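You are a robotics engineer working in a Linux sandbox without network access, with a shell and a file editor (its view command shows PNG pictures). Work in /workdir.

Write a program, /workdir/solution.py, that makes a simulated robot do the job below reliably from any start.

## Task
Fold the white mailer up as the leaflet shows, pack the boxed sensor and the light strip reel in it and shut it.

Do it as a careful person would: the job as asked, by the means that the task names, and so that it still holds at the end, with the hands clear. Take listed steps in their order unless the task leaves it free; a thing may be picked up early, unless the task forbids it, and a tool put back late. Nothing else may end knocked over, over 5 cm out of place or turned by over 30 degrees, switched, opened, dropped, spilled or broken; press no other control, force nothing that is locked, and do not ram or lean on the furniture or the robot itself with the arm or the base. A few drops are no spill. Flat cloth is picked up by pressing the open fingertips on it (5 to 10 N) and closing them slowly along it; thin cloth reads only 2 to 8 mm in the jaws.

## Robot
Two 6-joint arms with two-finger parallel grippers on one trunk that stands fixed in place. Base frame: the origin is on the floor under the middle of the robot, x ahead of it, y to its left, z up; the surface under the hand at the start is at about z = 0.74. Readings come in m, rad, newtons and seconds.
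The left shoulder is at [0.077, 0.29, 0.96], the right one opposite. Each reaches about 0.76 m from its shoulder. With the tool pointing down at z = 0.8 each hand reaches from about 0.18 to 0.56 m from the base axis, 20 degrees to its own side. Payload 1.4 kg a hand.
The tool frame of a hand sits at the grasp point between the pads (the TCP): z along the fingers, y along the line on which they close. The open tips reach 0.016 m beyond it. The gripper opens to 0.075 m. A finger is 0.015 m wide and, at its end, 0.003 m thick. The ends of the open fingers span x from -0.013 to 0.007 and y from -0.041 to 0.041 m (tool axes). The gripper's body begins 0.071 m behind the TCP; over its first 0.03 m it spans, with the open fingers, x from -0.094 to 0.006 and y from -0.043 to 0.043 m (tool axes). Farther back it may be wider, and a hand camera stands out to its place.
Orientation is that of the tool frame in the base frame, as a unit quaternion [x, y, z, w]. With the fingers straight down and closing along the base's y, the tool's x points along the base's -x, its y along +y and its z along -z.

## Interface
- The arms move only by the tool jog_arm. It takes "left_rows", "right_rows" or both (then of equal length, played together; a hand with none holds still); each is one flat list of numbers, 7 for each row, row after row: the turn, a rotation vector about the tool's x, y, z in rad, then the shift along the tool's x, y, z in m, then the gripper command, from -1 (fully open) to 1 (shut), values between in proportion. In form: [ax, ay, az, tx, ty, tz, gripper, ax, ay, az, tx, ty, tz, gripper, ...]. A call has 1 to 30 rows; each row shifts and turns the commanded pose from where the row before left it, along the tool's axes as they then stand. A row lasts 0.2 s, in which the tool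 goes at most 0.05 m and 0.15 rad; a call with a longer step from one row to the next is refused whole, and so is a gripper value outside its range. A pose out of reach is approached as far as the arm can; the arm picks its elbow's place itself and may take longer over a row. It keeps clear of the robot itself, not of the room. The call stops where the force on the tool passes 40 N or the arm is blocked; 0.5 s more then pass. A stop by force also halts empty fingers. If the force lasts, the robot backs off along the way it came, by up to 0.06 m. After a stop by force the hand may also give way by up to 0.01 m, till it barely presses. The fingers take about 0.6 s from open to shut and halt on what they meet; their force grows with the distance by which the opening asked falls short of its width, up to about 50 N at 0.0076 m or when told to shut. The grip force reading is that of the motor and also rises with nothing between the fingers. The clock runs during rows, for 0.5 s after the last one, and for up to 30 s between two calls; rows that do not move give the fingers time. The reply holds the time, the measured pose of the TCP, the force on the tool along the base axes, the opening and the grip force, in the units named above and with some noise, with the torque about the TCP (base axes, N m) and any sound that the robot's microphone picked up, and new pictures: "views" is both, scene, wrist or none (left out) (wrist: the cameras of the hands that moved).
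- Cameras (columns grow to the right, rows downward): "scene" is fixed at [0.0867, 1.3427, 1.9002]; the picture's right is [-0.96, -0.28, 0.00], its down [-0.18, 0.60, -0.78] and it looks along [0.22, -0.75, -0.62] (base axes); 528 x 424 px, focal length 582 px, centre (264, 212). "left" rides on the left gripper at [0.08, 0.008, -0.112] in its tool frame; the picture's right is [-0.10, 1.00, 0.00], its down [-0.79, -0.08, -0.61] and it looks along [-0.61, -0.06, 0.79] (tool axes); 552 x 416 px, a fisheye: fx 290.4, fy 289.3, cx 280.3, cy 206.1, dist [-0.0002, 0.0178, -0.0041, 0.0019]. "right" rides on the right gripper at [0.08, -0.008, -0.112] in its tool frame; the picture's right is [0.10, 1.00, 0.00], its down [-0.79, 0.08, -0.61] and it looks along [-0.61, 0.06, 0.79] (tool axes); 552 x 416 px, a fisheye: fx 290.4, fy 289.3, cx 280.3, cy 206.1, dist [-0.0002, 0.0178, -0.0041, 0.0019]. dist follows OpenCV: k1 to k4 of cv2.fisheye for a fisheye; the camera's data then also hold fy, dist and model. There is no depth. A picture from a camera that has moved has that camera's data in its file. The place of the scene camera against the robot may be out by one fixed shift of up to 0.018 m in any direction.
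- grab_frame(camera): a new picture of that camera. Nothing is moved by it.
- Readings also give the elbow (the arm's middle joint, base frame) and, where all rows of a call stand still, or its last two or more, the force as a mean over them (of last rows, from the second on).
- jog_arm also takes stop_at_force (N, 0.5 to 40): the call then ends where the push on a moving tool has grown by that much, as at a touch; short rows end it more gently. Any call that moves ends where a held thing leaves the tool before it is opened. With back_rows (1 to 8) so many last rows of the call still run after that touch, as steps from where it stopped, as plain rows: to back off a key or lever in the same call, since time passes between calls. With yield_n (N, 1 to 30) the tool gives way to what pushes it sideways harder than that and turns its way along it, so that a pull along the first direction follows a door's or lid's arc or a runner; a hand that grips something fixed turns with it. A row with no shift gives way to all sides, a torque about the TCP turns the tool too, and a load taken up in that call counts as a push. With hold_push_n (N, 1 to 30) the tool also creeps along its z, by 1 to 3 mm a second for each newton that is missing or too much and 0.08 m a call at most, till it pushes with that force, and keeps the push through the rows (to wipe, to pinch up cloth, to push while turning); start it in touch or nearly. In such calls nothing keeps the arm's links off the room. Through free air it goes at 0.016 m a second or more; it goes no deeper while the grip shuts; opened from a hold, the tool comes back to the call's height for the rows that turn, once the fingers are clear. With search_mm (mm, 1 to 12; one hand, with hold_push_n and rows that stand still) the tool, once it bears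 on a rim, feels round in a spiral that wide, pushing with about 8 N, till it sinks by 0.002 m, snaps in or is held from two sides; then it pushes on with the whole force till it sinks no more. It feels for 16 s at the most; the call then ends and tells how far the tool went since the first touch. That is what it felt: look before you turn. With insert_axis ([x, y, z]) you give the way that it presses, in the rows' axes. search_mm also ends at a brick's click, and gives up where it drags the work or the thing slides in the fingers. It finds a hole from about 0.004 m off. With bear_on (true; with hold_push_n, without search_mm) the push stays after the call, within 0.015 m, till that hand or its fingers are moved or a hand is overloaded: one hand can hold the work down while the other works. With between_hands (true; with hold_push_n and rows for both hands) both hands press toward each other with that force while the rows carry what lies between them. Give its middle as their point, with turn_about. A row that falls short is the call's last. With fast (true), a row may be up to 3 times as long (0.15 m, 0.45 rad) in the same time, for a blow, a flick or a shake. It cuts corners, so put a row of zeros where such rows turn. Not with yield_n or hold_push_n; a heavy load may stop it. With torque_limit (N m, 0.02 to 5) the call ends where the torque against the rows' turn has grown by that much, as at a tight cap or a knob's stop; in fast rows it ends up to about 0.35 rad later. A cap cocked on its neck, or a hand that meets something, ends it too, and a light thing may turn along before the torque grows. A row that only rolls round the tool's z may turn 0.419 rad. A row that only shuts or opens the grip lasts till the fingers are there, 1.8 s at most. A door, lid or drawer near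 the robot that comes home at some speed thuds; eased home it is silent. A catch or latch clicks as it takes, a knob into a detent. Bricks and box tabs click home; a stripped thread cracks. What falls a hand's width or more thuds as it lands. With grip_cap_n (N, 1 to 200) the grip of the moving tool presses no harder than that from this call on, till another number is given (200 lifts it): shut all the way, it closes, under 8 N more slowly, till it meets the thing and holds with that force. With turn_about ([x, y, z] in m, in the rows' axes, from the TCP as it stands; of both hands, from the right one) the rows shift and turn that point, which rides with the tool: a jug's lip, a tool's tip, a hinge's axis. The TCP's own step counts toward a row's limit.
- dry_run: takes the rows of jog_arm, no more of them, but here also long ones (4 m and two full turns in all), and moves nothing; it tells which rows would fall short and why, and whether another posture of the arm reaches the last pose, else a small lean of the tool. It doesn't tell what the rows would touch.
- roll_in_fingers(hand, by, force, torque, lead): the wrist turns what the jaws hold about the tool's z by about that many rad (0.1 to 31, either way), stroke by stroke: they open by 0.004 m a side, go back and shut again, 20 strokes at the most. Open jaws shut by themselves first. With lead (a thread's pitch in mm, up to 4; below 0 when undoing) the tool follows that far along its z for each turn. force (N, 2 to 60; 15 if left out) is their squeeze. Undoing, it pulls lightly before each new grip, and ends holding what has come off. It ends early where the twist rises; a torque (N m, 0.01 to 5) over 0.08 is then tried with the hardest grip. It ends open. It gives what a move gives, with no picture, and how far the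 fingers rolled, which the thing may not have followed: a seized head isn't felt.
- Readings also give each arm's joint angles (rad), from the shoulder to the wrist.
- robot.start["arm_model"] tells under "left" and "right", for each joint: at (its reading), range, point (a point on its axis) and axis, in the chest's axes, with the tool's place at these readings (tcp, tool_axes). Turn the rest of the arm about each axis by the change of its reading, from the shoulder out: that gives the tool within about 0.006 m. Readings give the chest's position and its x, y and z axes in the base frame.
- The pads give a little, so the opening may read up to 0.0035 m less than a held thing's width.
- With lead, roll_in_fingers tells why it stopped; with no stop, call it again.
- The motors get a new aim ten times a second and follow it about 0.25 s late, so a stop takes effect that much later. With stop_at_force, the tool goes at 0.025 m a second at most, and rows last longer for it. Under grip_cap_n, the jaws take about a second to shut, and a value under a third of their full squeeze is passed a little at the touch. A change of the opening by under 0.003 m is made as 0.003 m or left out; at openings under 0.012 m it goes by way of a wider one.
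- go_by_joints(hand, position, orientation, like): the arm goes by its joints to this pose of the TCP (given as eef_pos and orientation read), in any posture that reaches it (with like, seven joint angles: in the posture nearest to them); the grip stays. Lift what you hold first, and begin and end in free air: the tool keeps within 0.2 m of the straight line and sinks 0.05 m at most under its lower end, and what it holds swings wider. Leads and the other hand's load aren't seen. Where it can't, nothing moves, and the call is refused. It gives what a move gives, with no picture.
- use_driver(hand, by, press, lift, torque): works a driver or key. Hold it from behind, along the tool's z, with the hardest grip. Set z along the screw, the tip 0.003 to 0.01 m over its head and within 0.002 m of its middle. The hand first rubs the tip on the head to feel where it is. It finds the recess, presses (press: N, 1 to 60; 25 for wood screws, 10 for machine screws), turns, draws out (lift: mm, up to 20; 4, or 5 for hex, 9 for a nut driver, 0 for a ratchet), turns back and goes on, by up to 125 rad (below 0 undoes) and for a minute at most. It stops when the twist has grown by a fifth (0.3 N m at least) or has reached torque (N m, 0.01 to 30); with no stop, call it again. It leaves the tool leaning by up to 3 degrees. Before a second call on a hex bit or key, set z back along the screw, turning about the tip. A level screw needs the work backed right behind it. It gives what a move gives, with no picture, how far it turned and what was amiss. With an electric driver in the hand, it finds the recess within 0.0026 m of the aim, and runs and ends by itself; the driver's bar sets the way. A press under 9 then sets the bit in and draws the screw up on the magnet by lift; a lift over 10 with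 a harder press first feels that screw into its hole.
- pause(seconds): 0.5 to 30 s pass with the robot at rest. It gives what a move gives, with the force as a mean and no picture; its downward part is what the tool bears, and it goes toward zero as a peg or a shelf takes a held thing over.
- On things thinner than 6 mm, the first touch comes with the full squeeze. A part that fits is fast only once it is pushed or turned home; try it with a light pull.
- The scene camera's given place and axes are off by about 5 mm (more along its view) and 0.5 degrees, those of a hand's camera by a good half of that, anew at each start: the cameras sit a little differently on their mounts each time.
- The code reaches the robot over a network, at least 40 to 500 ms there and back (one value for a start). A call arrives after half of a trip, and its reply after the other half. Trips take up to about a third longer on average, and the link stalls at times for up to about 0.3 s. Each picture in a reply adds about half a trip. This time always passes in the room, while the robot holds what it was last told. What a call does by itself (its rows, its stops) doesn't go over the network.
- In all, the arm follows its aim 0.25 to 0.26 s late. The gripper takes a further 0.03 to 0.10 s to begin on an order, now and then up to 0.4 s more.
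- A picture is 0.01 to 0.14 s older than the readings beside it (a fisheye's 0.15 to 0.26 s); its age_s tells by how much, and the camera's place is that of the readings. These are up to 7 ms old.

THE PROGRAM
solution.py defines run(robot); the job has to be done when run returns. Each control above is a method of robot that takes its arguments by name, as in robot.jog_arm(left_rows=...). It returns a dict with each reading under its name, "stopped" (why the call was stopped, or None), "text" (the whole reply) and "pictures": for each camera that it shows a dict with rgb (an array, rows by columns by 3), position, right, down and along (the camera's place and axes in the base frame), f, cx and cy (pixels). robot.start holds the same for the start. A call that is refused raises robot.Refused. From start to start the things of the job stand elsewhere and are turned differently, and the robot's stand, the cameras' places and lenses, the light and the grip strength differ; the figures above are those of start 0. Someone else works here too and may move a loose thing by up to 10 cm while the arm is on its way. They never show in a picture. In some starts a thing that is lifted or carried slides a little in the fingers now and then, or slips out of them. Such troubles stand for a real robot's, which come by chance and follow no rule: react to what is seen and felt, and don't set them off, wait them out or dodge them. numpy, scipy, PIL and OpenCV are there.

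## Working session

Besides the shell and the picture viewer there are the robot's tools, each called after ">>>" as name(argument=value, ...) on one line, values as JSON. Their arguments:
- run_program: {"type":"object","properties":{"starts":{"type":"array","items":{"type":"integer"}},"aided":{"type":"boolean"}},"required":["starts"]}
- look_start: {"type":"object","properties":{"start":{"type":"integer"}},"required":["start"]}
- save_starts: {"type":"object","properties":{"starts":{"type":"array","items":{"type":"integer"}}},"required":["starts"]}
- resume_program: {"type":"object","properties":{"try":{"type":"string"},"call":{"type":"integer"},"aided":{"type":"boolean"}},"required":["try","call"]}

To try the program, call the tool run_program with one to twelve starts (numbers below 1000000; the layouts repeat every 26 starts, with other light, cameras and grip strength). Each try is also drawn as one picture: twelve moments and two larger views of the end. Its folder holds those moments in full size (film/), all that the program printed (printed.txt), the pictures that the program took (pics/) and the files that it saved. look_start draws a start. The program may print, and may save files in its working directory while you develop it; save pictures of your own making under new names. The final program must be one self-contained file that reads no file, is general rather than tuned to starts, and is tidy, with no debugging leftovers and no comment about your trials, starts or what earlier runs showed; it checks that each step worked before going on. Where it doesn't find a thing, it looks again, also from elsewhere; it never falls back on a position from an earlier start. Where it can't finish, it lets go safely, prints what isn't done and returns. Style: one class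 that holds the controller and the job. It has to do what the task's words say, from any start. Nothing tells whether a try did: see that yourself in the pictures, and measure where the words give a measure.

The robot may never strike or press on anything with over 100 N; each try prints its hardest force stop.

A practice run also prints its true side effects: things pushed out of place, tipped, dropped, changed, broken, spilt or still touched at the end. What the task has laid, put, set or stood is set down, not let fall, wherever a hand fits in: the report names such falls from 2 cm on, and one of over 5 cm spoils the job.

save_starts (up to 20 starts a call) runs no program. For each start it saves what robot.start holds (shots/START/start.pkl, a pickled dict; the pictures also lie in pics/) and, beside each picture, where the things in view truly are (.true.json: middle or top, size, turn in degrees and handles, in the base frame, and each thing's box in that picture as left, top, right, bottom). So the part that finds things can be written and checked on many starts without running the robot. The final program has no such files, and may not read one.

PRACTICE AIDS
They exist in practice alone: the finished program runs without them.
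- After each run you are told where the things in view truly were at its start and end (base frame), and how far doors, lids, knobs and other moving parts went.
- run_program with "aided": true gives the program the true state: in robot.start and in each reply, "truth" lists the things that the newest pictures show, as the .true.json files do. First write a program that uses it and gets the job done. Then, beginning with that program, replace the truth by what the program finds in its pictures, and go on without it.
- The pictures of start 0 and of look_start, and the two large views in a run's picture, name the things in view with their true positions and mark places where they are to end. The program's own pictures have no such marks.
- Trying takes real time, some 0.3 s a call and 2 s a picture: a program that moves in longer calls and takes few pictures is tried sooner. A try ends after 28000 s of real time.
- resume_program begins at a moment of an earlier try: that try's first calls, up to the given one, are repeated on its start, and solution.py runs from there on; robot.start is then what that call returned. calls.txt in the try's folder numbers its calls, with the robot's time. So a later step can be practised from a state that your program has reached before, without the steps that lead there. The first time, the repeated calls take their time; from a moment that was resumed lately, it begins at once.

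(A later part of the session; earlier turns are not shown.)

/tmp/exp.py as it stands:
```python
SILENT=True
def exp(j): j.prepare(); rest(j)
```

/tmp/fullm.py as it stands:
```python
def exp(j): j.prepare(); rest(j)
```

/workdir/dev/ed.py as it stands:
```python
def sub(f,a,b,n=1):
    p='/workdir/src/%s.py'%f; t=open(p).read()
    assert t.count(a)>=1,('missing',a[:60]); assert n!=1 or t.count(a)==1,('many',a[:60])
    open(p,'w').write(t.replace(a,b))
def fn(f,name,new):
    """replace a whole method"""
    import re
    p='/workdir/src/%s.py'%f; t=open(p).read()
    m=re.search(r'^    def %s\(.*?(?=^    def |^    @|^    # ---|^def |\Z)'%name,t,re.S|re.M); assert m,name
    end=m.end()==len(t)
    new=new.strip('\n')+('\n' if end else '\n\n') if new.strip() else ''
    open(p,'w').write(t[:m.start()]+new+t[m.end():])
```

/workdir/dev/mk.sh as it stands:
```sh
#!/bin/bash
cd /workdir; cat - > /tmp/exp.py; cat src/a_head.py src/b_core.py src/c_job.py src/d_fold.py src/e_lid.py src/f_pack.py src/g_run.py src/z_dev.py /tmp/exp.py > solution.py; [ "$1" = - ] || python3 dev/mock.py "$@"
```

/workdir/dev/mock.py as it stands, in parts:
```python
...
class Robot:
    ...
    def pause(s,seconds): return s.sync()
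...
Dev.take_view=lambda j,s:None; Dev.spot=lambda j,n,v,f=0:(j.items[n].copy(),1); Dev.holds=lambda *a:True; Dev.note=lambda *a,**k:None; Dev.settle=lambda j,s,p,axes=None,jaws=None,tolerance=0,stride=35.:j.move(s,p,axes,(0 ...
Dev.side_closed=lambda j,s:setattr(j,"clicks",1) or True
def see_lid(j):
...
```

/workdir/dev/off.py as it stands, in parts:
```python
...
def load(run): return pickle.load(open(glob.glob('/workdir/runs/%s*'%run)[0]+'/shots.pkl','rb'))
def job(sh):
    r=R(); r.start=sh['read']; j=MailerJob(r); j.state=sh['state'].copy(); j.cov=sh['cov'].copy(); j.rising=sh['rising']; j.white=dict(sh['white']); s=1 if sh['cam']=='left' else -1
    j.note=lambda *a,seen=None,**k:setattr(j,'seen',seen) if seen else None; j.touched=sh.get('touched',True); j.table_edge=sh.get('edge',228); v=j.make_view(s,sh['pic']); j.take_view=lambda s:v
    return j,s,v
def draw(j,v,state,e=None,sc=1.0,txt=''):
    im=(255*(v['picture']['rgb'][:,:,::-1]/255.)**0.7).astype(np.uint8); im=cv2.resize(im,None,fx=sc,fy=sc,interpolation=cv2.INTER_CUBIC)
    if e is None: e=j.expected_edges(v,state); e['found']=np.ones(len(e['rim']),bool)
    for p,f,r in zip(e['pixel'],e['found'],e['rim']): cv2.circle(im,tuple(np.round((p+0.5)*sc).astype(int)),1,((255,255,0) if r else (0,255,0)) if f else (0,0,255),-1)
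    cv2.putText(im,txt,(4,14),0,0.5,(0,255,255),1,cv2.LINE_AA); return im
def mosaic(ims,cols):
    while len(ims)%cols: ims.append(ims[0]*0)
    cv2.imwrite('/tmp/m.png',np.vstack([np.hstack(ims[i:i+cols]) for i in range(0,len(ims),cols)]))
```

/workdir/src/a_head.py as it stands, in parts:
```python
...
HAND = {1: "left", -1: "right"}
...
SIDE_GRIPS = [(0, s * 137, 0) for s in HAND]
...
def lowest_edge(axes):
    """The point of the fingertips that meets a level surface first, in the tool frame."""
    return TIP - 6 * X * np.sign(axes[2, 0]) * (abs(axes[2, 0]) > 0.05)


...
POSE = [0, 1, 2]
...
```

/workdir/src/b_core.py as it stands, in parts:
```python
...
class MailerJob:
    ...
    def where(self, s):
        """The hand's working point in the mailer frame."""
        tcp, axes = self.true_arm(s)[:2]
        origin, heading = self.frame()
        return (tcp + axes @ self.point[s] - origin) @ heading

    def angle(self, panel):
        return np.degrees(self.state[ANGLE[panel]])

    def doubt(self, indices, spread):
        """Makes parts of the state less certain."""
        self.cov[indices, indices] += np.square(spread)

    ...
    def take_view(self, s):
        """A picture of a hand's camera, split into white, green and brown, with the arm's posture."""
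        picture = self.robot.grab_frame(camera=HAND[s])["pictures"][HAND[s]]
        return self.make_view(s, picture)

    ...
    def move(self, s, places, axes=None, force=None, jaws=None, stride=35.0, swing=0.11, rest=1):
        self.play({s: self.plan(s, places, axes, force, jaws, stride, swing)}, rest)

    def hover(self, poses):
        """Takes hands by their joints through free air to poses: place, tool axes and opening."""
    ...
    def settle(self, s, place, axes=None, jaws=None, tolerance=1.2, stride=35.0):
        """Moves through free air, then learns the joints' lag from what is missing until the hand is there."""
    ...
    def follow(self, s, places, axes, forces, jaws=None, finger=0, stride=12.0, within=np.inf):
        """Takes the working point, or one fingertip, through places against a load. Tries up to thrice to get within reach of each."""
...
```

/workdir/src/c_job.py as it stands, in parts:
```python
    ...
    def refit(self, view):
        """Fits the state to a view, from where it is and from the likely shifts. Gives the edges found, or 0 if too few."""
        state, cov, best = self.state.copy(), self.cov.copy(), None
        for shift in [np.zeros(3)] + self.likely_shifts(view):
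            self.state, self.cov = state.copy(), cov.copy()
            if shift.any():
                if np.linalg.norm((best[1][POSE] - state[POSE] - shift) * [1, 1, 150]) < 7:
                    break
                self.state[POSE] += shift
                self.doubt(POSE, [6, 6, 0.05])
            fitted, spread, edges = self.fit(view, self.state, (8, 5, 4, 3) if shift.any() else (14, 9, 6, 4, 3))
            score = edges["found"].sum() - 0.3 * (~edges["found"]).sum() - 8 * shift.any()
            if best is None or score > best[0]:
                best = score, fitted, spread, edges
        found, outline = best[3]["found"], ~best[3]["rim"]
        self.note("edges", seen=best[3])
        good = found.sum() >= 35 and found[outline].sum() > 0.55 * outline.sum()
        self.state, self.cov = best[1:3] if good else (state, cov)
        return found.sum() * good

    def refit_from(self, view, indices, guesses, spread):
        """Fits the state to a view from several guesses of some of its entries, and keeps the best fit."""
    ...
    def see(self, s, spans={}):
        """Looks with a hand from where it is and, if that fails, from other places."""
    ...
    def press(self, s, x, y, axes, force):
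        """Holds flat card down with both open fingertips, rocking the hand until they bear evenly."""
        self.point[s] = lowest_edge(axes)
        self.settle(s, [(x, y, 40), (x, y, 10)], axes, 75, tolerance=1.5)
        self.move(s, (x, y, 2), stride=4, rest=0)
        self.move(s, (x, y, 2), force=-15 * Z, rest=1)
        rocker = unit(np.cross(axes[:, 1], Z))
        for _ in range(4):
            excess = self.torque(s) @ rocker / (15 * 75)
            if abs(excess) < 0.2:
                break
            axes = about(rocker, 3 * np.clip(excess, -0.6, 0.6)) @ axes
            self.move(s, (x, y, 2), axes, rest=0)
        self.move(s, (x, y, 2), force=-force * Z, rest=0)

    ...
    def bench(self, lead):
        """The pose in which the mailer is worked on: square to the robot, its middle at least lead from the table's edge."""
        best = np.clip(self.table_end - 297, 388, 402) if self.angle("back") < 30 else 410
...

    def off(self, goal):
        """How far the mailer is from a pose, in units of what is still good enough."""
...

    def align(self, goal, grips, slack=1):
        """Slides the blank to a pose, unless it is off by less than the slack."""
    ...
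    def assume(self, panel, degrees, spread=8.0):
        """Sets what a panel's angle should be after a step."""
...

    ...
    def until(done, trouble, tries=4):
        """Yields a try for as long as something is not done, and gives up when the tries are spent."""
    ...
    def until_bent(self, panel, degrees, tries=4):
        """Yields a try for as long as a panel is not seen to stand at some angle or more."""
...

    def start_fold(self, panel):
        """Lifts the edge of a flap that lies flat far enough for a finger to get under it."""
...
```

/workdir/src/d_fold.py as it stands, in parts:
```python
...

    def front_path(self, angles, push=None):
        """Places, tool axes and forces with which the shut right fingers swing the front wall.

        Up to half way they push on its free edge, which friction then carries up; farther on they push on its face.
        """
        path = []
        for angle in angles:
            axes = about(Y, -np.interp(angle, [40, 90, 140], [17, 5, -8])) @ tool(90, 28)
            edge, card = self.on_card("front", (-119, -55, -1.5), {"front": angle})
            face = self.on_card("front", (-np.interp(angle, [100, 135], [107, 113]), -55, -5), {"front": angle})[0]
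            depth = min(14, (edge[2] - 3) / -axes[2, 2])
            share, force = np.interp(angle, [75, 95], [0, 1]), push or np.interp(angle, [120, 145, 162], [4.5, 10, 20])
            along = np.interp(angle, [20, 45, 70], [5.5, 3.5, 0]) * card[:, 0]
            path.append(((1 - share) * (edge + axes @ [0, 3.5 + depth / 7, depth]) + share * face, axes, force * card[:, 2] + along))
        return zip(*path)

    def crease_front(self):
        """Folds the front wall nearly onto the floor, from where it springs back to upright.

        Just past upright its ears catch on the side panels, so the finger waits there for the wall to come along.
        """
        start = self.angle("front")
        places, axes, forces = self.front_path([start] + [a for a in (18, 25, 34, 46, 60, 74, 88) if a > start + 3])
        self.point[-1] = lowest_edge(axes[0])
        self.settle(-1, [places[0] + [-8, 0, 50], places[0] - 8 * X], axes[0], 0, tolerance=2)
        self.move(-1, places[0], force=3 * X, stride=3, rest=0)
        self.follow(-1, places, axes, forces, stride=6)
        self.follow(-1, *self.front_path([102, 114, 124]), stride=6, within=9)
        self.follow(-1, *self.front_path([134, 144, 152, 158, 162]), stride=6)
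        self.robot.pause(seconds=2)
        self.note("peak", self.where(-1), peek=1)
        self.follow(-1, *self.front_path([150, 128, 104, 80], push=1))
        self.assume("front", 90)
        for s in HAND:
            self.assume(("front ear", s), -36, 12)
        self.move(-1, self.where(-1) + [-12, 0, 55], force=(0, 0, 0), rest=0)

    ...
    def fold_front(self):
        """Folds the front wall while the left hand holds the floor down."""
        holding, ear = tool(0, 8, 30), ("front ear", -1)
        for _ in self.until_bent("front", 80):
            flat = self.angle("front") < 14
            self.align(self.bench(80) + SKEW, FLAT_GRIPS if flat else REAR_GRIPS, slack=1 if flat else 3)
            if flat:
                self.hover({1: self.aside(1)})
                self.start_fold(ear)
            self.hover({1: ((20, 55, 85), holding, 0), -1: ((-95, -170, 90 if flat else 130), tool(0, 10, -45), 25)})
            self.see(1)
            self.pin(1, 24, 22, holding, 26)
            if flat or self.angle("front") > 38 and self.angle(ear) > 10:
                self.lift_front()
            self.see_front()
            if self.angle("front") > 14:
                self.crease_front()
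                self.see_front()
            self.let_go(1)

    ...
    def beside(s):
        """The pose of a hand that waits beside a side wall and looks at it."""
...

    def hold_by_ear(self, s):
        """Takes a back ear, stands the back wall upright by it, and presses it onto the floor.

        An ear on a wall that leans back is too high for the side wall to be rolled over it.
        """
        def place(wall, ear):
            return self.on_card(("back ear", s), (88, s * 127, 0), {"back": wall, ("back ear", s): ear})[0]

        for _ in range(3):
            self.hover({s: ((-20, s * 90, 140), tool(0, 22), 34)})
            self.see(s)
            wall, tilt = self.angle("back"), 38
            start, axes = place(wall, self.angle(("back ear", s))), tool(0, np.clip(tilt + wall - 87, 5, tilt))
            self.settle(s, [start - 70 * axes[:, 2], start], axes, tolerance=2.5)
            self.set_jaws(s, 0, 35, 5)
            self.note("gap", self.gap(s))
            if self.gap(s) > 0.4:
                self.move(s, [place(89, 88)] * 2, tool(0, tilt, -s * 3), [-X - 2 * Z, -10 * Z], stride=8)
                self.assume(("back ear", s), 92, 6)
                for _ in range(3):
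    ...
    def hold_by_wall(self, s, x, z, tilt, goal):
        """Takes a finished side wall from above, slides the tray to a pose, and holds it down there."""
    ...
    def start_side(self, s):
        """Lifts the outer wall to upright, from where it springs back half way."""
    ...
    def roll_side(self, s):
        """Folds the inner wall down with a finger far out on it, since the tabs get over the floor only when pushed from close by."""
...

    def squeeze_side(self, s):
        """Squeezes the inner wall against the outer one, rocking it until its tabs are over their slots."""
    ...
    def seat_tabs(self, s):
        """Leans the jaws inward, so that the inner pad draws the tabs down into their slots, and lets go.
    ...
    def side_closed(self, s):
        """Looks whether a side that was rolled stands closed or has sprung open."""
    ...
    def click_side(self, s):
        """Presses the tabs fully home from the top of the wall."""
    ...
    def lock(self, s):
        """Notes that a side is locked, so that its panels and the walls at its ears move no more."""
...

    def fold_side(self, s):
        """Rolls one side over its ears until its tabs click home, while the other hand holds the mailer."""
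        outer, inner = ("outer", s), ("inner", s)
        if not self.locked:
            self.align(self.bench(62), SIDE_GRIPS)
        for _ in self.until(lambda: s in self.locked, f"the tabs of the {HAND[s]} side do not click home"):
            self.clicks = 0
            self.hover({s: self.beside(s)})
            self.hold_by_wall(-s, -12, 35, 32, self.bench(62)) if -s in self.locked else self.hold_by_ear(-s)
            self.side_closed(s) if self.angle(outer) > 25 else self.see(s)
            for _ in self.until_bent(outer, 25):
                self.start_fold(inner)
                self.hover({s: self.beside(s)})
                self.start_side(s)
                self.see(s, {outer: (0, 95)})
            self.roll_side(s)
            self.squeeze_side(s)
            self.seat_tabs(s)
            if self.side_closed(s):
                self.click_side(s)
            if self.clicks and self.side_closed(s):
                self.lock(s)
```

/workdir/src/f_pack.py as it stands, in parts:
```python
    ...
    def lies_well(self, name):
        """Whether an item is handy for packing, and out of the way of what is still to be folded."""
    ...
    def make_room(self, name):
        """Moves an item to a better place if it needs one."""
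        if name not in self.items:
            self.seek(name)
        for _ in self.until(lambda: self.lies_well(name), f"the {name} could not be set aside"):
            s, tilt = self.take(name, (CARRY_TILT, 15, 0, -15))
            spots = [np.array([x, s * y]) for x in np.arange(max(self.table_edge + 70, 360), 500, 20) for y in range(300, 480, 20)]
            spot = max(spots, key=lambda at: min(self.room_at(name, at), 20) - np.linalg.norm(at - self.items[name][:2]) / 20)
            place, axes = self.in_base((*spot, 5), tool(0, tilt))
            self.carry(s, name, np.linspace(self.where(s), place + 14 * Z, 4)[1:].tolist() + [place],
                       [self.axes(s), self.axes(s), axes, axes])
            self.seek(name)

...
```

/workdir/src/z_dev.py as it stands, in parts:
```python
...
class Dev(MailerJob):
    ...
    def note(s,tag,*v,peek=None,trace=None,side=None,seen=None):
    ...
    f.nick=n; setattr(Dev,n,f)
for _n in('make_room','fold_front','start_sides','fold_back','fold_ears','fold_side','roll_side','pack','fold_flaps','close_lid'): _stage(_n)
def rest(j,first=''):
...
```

```bash
cd /workdir; python3 - <<'E'
import pickle,numpy as np
res=pickle.load(open('/tmp/res.pkl','rb'))
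for name,key in (('found',lambda x:x[0]),('f-miss',lambda x:(x[0]-x[1]) if x[0] else -99),('f-2miss',lambda x:(x[0]-2*x[1]) if x[0] else -999),('match',lambda x:x[2] if x[0] else -99)):
    bad=[]; marg=[]
    for d,k,s,T,r in res:
        b=max(r,key=key)
        if (b[3]>80)!=(T[0]>80): bad.append((d[4:],k))
        ok=[key(x) for x in r if (x[3]>80)==(T[0]>80)]; no=[key(x) for x in r if (x[3]>80)!=(T[0]>80)]
        if ok and no: marg.append(max(ok)-max(no))
    print(name,bad,np.sort(marg)[:8])
print([ (d,k,T,r) for d,k,s,T,r in res if T[0]<80])
E
grep -h -B1 -A3 "heard" runs/113_start*/log.txt | grep -A1 heard | grep leant | awk '{print $2}' | sort | uniq -c; grep -h "heard" runs/1{08,13}_start*/log.txt | sed 's/.*heard/heard/' | sort | uniq -c; grep -h -A1 "heard" runs/1{08,13}_start*/log.txt | grep "leant\|pressed" | sed 's/\[.*\] .* \[/[/' | awk '{print $1,$2,$(NF-5),$(NF-4),$(NF-3),$NF}' | tr -d '[]' | sort -k4 -n | head -50 | tr '\n' ';'; grep "heard\|pressed\|open" runs/113_start79/log.txt | cut -c1-120
```

```text
found [('start52', 72), ('start68', 70), ('start81', 68)] [-125    2   10   10   12   12   15   19]
f-miss [('start52', 72), ('start68', 70), ('start81', 68)] [-87   6   6  16  16  18  18  19]
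f-2miss [('start52', 72), ('start68', 70), ('start81', 68)] [-850    0    2    6    9   10   11   13]
match [('start52', 72), ('start68', 70), ('start81', 68), ('start81', 71), ('start81', 76), ('start81', 93), ('start81', 110)] [-118   -1   -1   -1   -1    0    0    0]
[]
      3 13.0
     13 17.0
     40 heard: click, click']
leant 13.0 90.4 79.5 100.8 87.3;leant 17.0 90.4 79.5 100.8 86.6;leant 17.0 90.4 79.5 100.8 86.7;leant 17.0 90.4 79.5 100.8 87.6;leant 17.0 90.4 79.6 100.7 86.4;leant 17.0 90.4 79.6 100.7 87.6;leant 17.0 90.4 79.6 100.7 87.7;leant 17.0 90.4 79.6 100.8 85.7;leant 13.0 90.4 79.7 100.6 88.7;leant 13.0 90.4 79.7 100.7 87.6;leant 17.0 90.4 79.7 100.6 86.2;leant 17.0 90.4 79.7 100.6 87.2;leant 17.0 90.4 79.7 100.6 87.5;leant 17.0 90.4 79.7 100.6 87.7;leant 17.0 90.4 79.7 100.7 87.5;leant 13.0 90.4 79.8 100.5 87.7;leant 17.0 90.4 79.8 100.5 86.6;leant 17.0 90.4 79.8 100.5 87.1;leant 17.0 90.4 79.8 100.5 87.5;leant 17.0 90.4 79.8 100.5 87.5;leant 17.0 90.4 79.8 100.5 87.6;leant 17.0 90.4 79.8 100.6 86.1;leant 17.0 90.4 79.8 100.6 86.7;leant 17.0 90.4 79.8 100.6 86.9;leant 17.0 90.4 79.8 100.6 87.1;leant 17.0 90.4 79.9 100.4 86.6;leant 17.0 90.4 79.9 100.4 87.3;leant 17.0 90.4 79.9 100.4 87.4;leant 17.0 90.4 79.9 100.4 87.5;leant 17.0 90.4 79.9 100.4 87.7;leant 17.0 90.4 79.9 100.5 87.6;leant 17.0 90.4 79.9 100.5 89.6;leant 17.0 90.4 80. 100.3 89.5;leant 17.0 90.4 80. 100.4 87.1;leant 17.0 90.4 80. 100.4 87.8;leant 17.0 90.4 80.2 100.2 87.5;leant 17.0 90.4 80.2 100.2 87.7;leant 17.0 90.4 80.3 100. 87.7;leant 17.0 90.4 80.3 100.1 87.6;leant 17.0 79.6 100.7 90. ;   open 38.5 [ -9.9 -84.1  20.1] [89.6 79.5 99.7 89.5 89.5 87.7]
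   pressed [-12.8 -89.4  63. ] [-0.1 -0.2 14.5] [89.6 79.5 99.7 89.5 89.5 87.7]
   open 38.5 [ -1.  -82.2  22.7] [89.6 80.4 98.9 89.5 89.5 88.5]
   pressed [-10.8 -87.7  62.9] [ 0.9  1.6 12.3] [89.6 80.4 98.9 89.5 89.5 88.5]
   open 38.4 [  0.2 -84.7  24.1] [89.6 80.5 98.8 89.5 89.5 89.5]
   pressed [ -7.2 -86.   63.2] [ 1.7  0.4 13.3] [89.8 80.5 98.7 89.5 89.5 89.5]
   open 38.4 [  1.6 -85.4  24.9] [89.6 81.  98.3 89.5 89.5 90.2]
   pressed [ -9.3 -86.1  62.2] [ 2.1  0.8 13. ] [89.9 81.2 98.3 89.5 89.5 90.2]
```

```bash
cd /workdir; ls runs/113_start79; grep -n -i "heard\|click" runs/113_start79/calls.txt | head; sed -n '425,445p' runs/113_start79/calls.txt | cut -c1-140; python3 - <<'E'
import pickle
S=pickle.load(open('/workdir/runs/113_start79/shots.pkl','rb'))
print([k for k,s in enumerate(S) if 'read' in s and 'heard' in s['read']['text']])
res=pickle.load(open('/tmp/res.pkl','rb'))
for r in res:
    if (r[0][4:],r[1]) in [('start52', 72), ('start68', 70), ('start81', 68)]: print(r)
E
cat > /tmp/o.py <<'E'
exec(open('/workdir/dev/off.py').read())
ims=[]
for d,k in ('108_start52',72),('108_start68',70),('113_start81',68):
    S=load(d); sh=S[k]; j,s,v=job(sh); ims.append(draw(j,v,sh['state'],sc=1.0,txt=d))
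mosaic(ims,3)
E
python3 /tmp/o.py
```

```text
calls.txt
film
film.png
log.txt
pics
printed.txt
shots.pkl
solution.py
425 573.5 s jog_arm
426 574.5 s jog_arm
427 575.8 s jog_arm
428 576.7 s jog_arm
429 579.1 s jog_arm
430 579.2 s grab_frame
431 580.2 s jog_arm
432 581.5 s jog_arm
433 582.8 s jog_arm
434 586.6 s jog_arm
435 587.4 s jog_arm
436 589.5 s jog_arm
437 589.5 s grab_frame
438 590.9 s jog_arm
439 591.0 s grab_frame
440 592.4 s jog_arm
441 592.5 s grab_frame
442 593.9 s jog_arm
443 594.0 s grab_frame
444 595.4 s jog_arm
445 595.5 s grab_frame
[]
('108_start52', 72, 1, [90, 79, 100], [(181, 121, 42, 79), (0, 163, 3, 52), (137, 141, 26, 51), (0, 207, -5, 44)])
('108_start68', 70, 1, [90, 80, 99], [(181, 116, 31, 75), (0, 145, -24, 52), (134, 125, 19, 51), (0, 193, -32, 44)])
('113_start81', 68, 1, [90, 80, 100], [(0, 157, 8, 90), (0, 159, -20, 52), (125, 137, 19, 51), (0, 204, -28, 44)])
```

View /tmp/m.png

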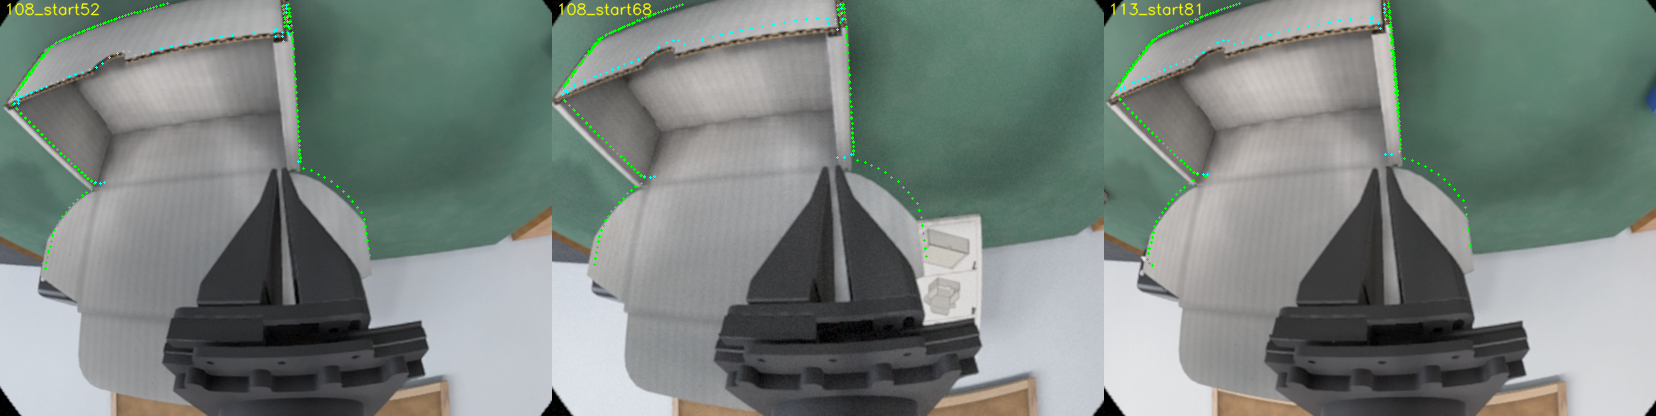

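```bash
cd /workdir; python3 - <<'E'
exec(open('/workdir/dev/ed.py').read())
fn('d_fold','fold_side','''    def fold_side(self, s):
        """Rolls one side over its ears until its tabs are home, while the other hand holds the mailer.

        They are home when they click, or when the side stays closed after they were twice seated and pressed.
        """
        outer, inner = ("outer", s), ("inner", s)
        if not self.locked and self.angle(outer) < 25:
            self.align(self.bench(62), SIDE_GRIPS)
        for attempt in self.until(lambda: s in self.locked, f"the {HAND[s]} side does not stay closed"):
            self.clicks = 0
            self.hover({s: self.beside(s)})
            self.hold_by_wall(-s, -12, 35, 32, self.bench(62)) if -s in self.locked else self.hold_by_ear(-s)
            self.side_closed(s) if self.angle(outer) > 25 else self.see(s)
            for _ in self.until_bent(outer, 25):
                self.start_fold(inner)
                self.hover({s: self.beside(s)})
                self.start_side(s)
                self.see(s, {outer: (0, 95)})
            self.roll_side(s)
            self.squeeze_side(s)
            self.seat_tabs(s)
            if self.side_closed(s):
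                if not self.clicks:
                    self.click_side(s)
                if self.clicks or attempt:
                    self.lock(s)
''')
sub('d_fold','''        self.doubt(POSE, [6, 6, 0.05])
        if not self.refit_from(self.take_view(s), panels, shapes, 0.07):''','''        self.doubt(POSE, [6, 6, 0.05])
        self.hover({s: self.beside(s)})
        if not self.refit_from(self.take_view(s), panels, shapes, 0.07):''')
sub('d_fold','''        self.point[s] = lowest_edge(axes)
        self.settle(s, place + 13 * Z, axes, 3)''','''        self.hover({s: (place + 55 * Z, axes, 3)})
        self.point[s] = lowest_edge(axes)
        self.settle(s, place + 13 * Z)''')
sub('d_fold','''    def front_path(self, angles, push=None):
        """Places, tool axes and forces with which the shut right fingers swing the front wall.

        Up to half way they push on its free edge, which friction then carries up; farther on they push on its face.
''','''    def front_path(self, angles, inset, push=None):
        """Places, tool axes and forces with which the shut right fingers swing the front wall.

        Up to half way they push on its free edge, which friction then carries up; farther on, on its face, inset from that edge.
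''')
sub('d_fold','(-np.interp(angle, [100, 135], [107, 113]), -55, -5)','(inset - np.interp(angle, [100, 135], [114, 119]), -55, -5)')
fn('d_fold','crease_front','''    def crease_front(self, inset):
        """Folds the front wall nearly onto the floor, from where it springs back to upright.

        Just past upright its ears may catch on the side panels, so the finger waits there for the wall to come along.
        """
        start = self.angle("front")
        places, axes, forces = self.front_path([start] + [a for a in (18, 25, 34, 46, 60, 74, 88) if a > start + 3], inset)
        self.point[-1] = lowest_edge(axes[0])
        self.settle(-1, [places[0] + [-8, 0, 50], places[0] - 8 * X], axes[0], 0, tolerance=2)
        self.move(-1, places[0], force=3 * X, stride=3, rest=0)
        self.follow(-1, places, axes, forces, stride=6)
        self.follow(-1, *self.front_path([102, 114, 124], inset), stride=6, within=9)
        self.follow(-1, *self.front_path([134, 144, 152, 158, 162], inset), stride=6)
        self.robot.pause(seconds=2)
        self.note("peak", self.where(-1), peek=1)
        self.follow(-1, *self.front_path([150, 128, 104, 80], inset, push=1))
        self.assume("front", 90)
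        for s in HAND:
            self.assume(("front ear", s), -36, 12)
        self.move(-1, self.where(-1) + [-12, 0, 55], force=(0, 0, 0), rest=0)
''')
sub('d_fold','''        for _ in self.until_bent("front", 80):''','''        for attempt in self.until_bent("front", 80):''')
sub('d_fold','self.crease_front()','self.crease_front(9 + 5 * attempt)')
sub('f_pack','''        for _ in self.until(lambda: self.lies_well(name), f"the {name} could not be set aside"):
''','''        for _ in range(3):
            if self.lies_well(name):
                return
''')
sub('f_pack','np.arange(max(self.table_edge + 70, 360), 500, 20)','np.arange(max(self.table_edge + 70, 395), 520, 20)')
s=open('dev/mock.py').read()
s=s.replace('''Dev.side_closed=lambda j,s:setattr(j,"clicks",1) or True''','''def side_closed(j,s):
    j.hover({s:j.beside(s)}); j.clicks=int(s>0)
    for n,a in ('outer',90),('top',82),('inner',98): j.assume((n,s),a)
    return True
Dev.side_closed=side_closed''')
open('dev/mock.py','w').write(s)
E
dev/mk.sh 23 < /tmp/fullm.py | sed -n '1,12p;/fold_side(-1)/,/pack/p' | cut -c1-90 | uniq
cat > /tmp/lid.py <<'E'
SILENT=True
def exp(j):
    j.fold_front()
E
dev/mk.sh - < /tmp/lid.py
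```

```text
== make_room('sensor') t=3 [397. 140.] 
== make_room('reel') t=24 [397. 140.] 
== fold_front t=47 [397. 140.] 
shovel:1029 r Rfe=5 Ri=3
shovel:1031 r Rfe=4 Ri=1
== start_sides t=166 [402. -18.] 
== fold_back t=234 [401.  -0.] 
start_back:1175 r cmdhand=3
shovel:1029 l Lw=2 Li=3
shovel:1031 l Lw=2 Li=1
fold_back:1199 l Lw=3
== fold_ears(-1) t=317 [401.  -0.] 
== fold_side(-1) t=415 [401.  -0.] 
drag:984 l Lw=1
drag:987 l Lw=1
hold_by_ear:1301 l Lw=5
start_side:1360 r Ri=5
== roll_side(-1) t=462 [408.  -0.] 
raise_side:1389 r Ri=0 Ro=4 Rt=2
raise_side:1391 r Ri=1
roll_side:1408 r Rfe=5
release:1339 l Lw=5 Lt=2 Li=4
seat_tabs:1432 r Rfe=2
seat_tabs:1436 r Rfe=1
fold_side:1496 r TUCK=1
click_side:1460 r TUCK=1
== fold_side(1) t=511 [408.  -0.] 
hold_by_wall:1332 r Rfe=1 Ro=4 Rt=1 Ri=1 cmdtrunk=7
start_side:1360 l Li=5
== roll_side(1) t=542 [408.  -0.] 
raise_side:1389 l Li=0 Lw=3 Lt=2 Lo=4
raise_side:1391 l Li=1 Lw=3
roll_side:1408 l Lw=3 Lfe=5
release:1339 r Rfe=1 Ro=4 Rt=1 Ri=1
seat_tabs:1432 l Lw=4 Lfe=2
seat_tabs:1436 l Lw=3 Lfe=1
seat_tabs:1440 l Lw=4
fold_side:1496 l TUCK=1
== pack('sensor') t=580 [408.  -0.] 
```

>>> resume_program(try="113_start90", call=51, aided=true)

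```text
start 90: the program ran to its end; ended at 299 s after 138 calls; force stops 0; side effects: none; picture: runs/114_start90/film.png
truly, at the start (base frame, m): white mailer middle [0.428, -0.003, 0.741], turned -127.0 degrees; boxed sensor middle [0.432, 0.296, 0.749], turned -180.0 degrees; white mailer inside top [0.432, -0.006, 0.743], turned -127.0 degrees; light strip reel middle [0.419, -0.33, 0.748], turned -84.0 degrees; white mailer front wall middle [0.358, 0.049, 0.741], turned to 0.0 degrees (shut 90.0, open 0.0); white mailer left front ear middle [0.428, 0.141, 0.741], turned to -0.0 degrees (shut 90.0, open 0.0); white mailer right wall top middle [0.333, -0.131, 0.741], turned to 0.0 degrees (shut 90.0, open 0.0); white mailer right inner wall middle [0.312, -0.159, 0.741], turned to 0.0 degrees (shut 90.0, open 0.0); white mailer right outer wall middle [0.353, -0.103, 0.741], turned to -0.0 degrees (shut 90.0, open 0.0); white mailer right front ear middle [0.29, -0.044, 0.741], turned to -0.0 degrees (shut 90.0, open 0.0); white mailer right back ear middle [0.429, -0.147, 0.741], turned to 0.0 degrees (shut 90.0, open 0.0); white mailer left outer wall middle [0.503, 0.097, 0.741], turned to -0.0 degrees (shut 90.0, open 0.0); white mailer left wall top middle [0.524, 0.125, 0.741], turned to 0.0 degrees (shut 90.0, open 0.0); white mailer left inner wall middle [0.545, 0.152, 0.741], turned to 0.0 degrees (shut 90.0, open 0.0); white mailer back wall middle [0.499, -0.056, 0.741], turned to -0.0 degrees (shut 90.0, open 0.0); white mailer right lid wing middle [0.505, -0.192, 0.741], turned to 0.0 degrees (shut 90.0, open 0.0)
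truly, at the end (base frame, m): white mailer middle [0.419, -0.017, 0.741], turned -68.0 degrees; boxed sensor middle [0.432, 0.379, 0.749], turned 179.0 degrees; white mailer inside top [0.423, -0.016, 0.743], turned -68.0 degrees; light strip reel middle [0.421, -0.362, 0.748], turned -129.0 degrees; white mailer front wall middle [0.368, -0.038, 0.773], turned to 93.2 degrees (shut 90.0, open 0.0); white mailer right front ear middle [0.393, -0.145, 0.773], turned to -41.5 degrees (shut 90.0, open 0.0); white mailer back wall middle [0.501, 0.015, 0.742], turned to 0.0 degrees (shut 90.0, open 0.0); white mailer left outer wall middle [0.373, 0.099, 0.742], turned to 0.0 degrees (shut 90.0, open 0.0); white mailer left back ear middle [0.457, 0.121, 0.742], turned to 0.0 degrees (shut 90.0, open 0.0); white mailer left front ear middle [0.313, 0.057, 0.773], turned to -41.5 degrees (shut 90.0, open 0.0); white mailer left wall top middle [0.36, 0.131, 0.742], turned to -0.1 degrees (shut 90.0, open 0.0); white mailer right outer wall middle [0.465, -0.134, 0.742], turned to 0.0 degrees (shut 90.0, open 0.0); white mailer lid middle [0.581, 0.047, 0.742], turned to -0.0 degrees (shut 90.0, open 0.0); white mailer right wall top middle [0.478, -0.166, 0.742], turned to -0.0 degrees (shut 90.0, open 0.0); white mailer right back ear middle [0.542, -0.092, 0.742], turned to 0.0 degrees (shut 90.0, open 0.0); white mailer left inner wall middle [0.348, 0.163, 0.742], turned to 0.1 degrees (shut 90.0, open 0.0)
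truly, parts that move: white mailer front wall turns from 90 (shut) to 0 (open) degrees: 0 at the start, 0 to 160.9 on the way, 93.2 at the end; white mailer left front ear turns from 90 (shut) to 0 (open) degrees: -0 at the start, -77.3 to -0 on the way, -41.5 at the end; white mailer right wall top turns from 90 (shut) to 0 (open) degrees: 0 at the start, -0.1 to 0.2 on the way, -0 at the end; white mailer right inner wall turns from 90 (shut) to 0 (open) degrees: 0 at the start, 0 to 0.1 on the way, 0 at the end; white mailer right outer wall turns from 90 (shut) to 0 (open) degrees: -0 at the start, -0 to 0.1 on the way, 0 at the end; white mailer right front ear turns from 90 (shut) to 0 (open) degrees: -0 at the start, -77.3 to 50.6 on the way, -41.5 at the end; white mailer right back ear turns from 90 (shut) to 0 (open) degrees: 0 at the start, 0 to 0 on the way, 0 at the end; white mailer left outer wall turns from 90 (shut) to 0 (open) degrees: -0 at the start, -0 to 0.7 on the way, 0 at the end
DONE | looks failed 2
```

```bash
cd /workdir && wc -l src/* && cat dev/mk.sh && ls dev && cat /tmp/fullm.py /tmp/full.py
```

```text
   243 src/a_head.py
   478 src/b_core.py
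   339 src/c_job.py
   440 src/d_fold.py
   156 src/e_lid.py
   202 src/f_pack.py
    68 src/g_run.py
   104 src/z_dev.py
  2030 total
#!/bin/bash
cd /workdir; cat - > /tmp/exp.py; cat src/a_head.py src/b_core.py src/c_job.py src/d_fold.py src/e_lid.py src/f_pack.py src/g_run.py src/z_dev.py /tmp/exp.py > solution.py; [ "$1" = - ] || python3 dev/mock.py "$@"
base0.py
base1.py
cal1.py
cal2.py
cam.py
ed.py
flat.py
items.py
kin.py
kin0.py
lag.py
layouts.py
lg.sh
lib.py
mk.sh
mock.py
off.py
roll1.py
roll2.py
stiff.py
sum.sh
t1.py
titems.py
view.py
zoom.py
def exp(j): j.prepare(); rest(j)
SILENT=True
def exp(j): j.prepare(); rest(j)
```

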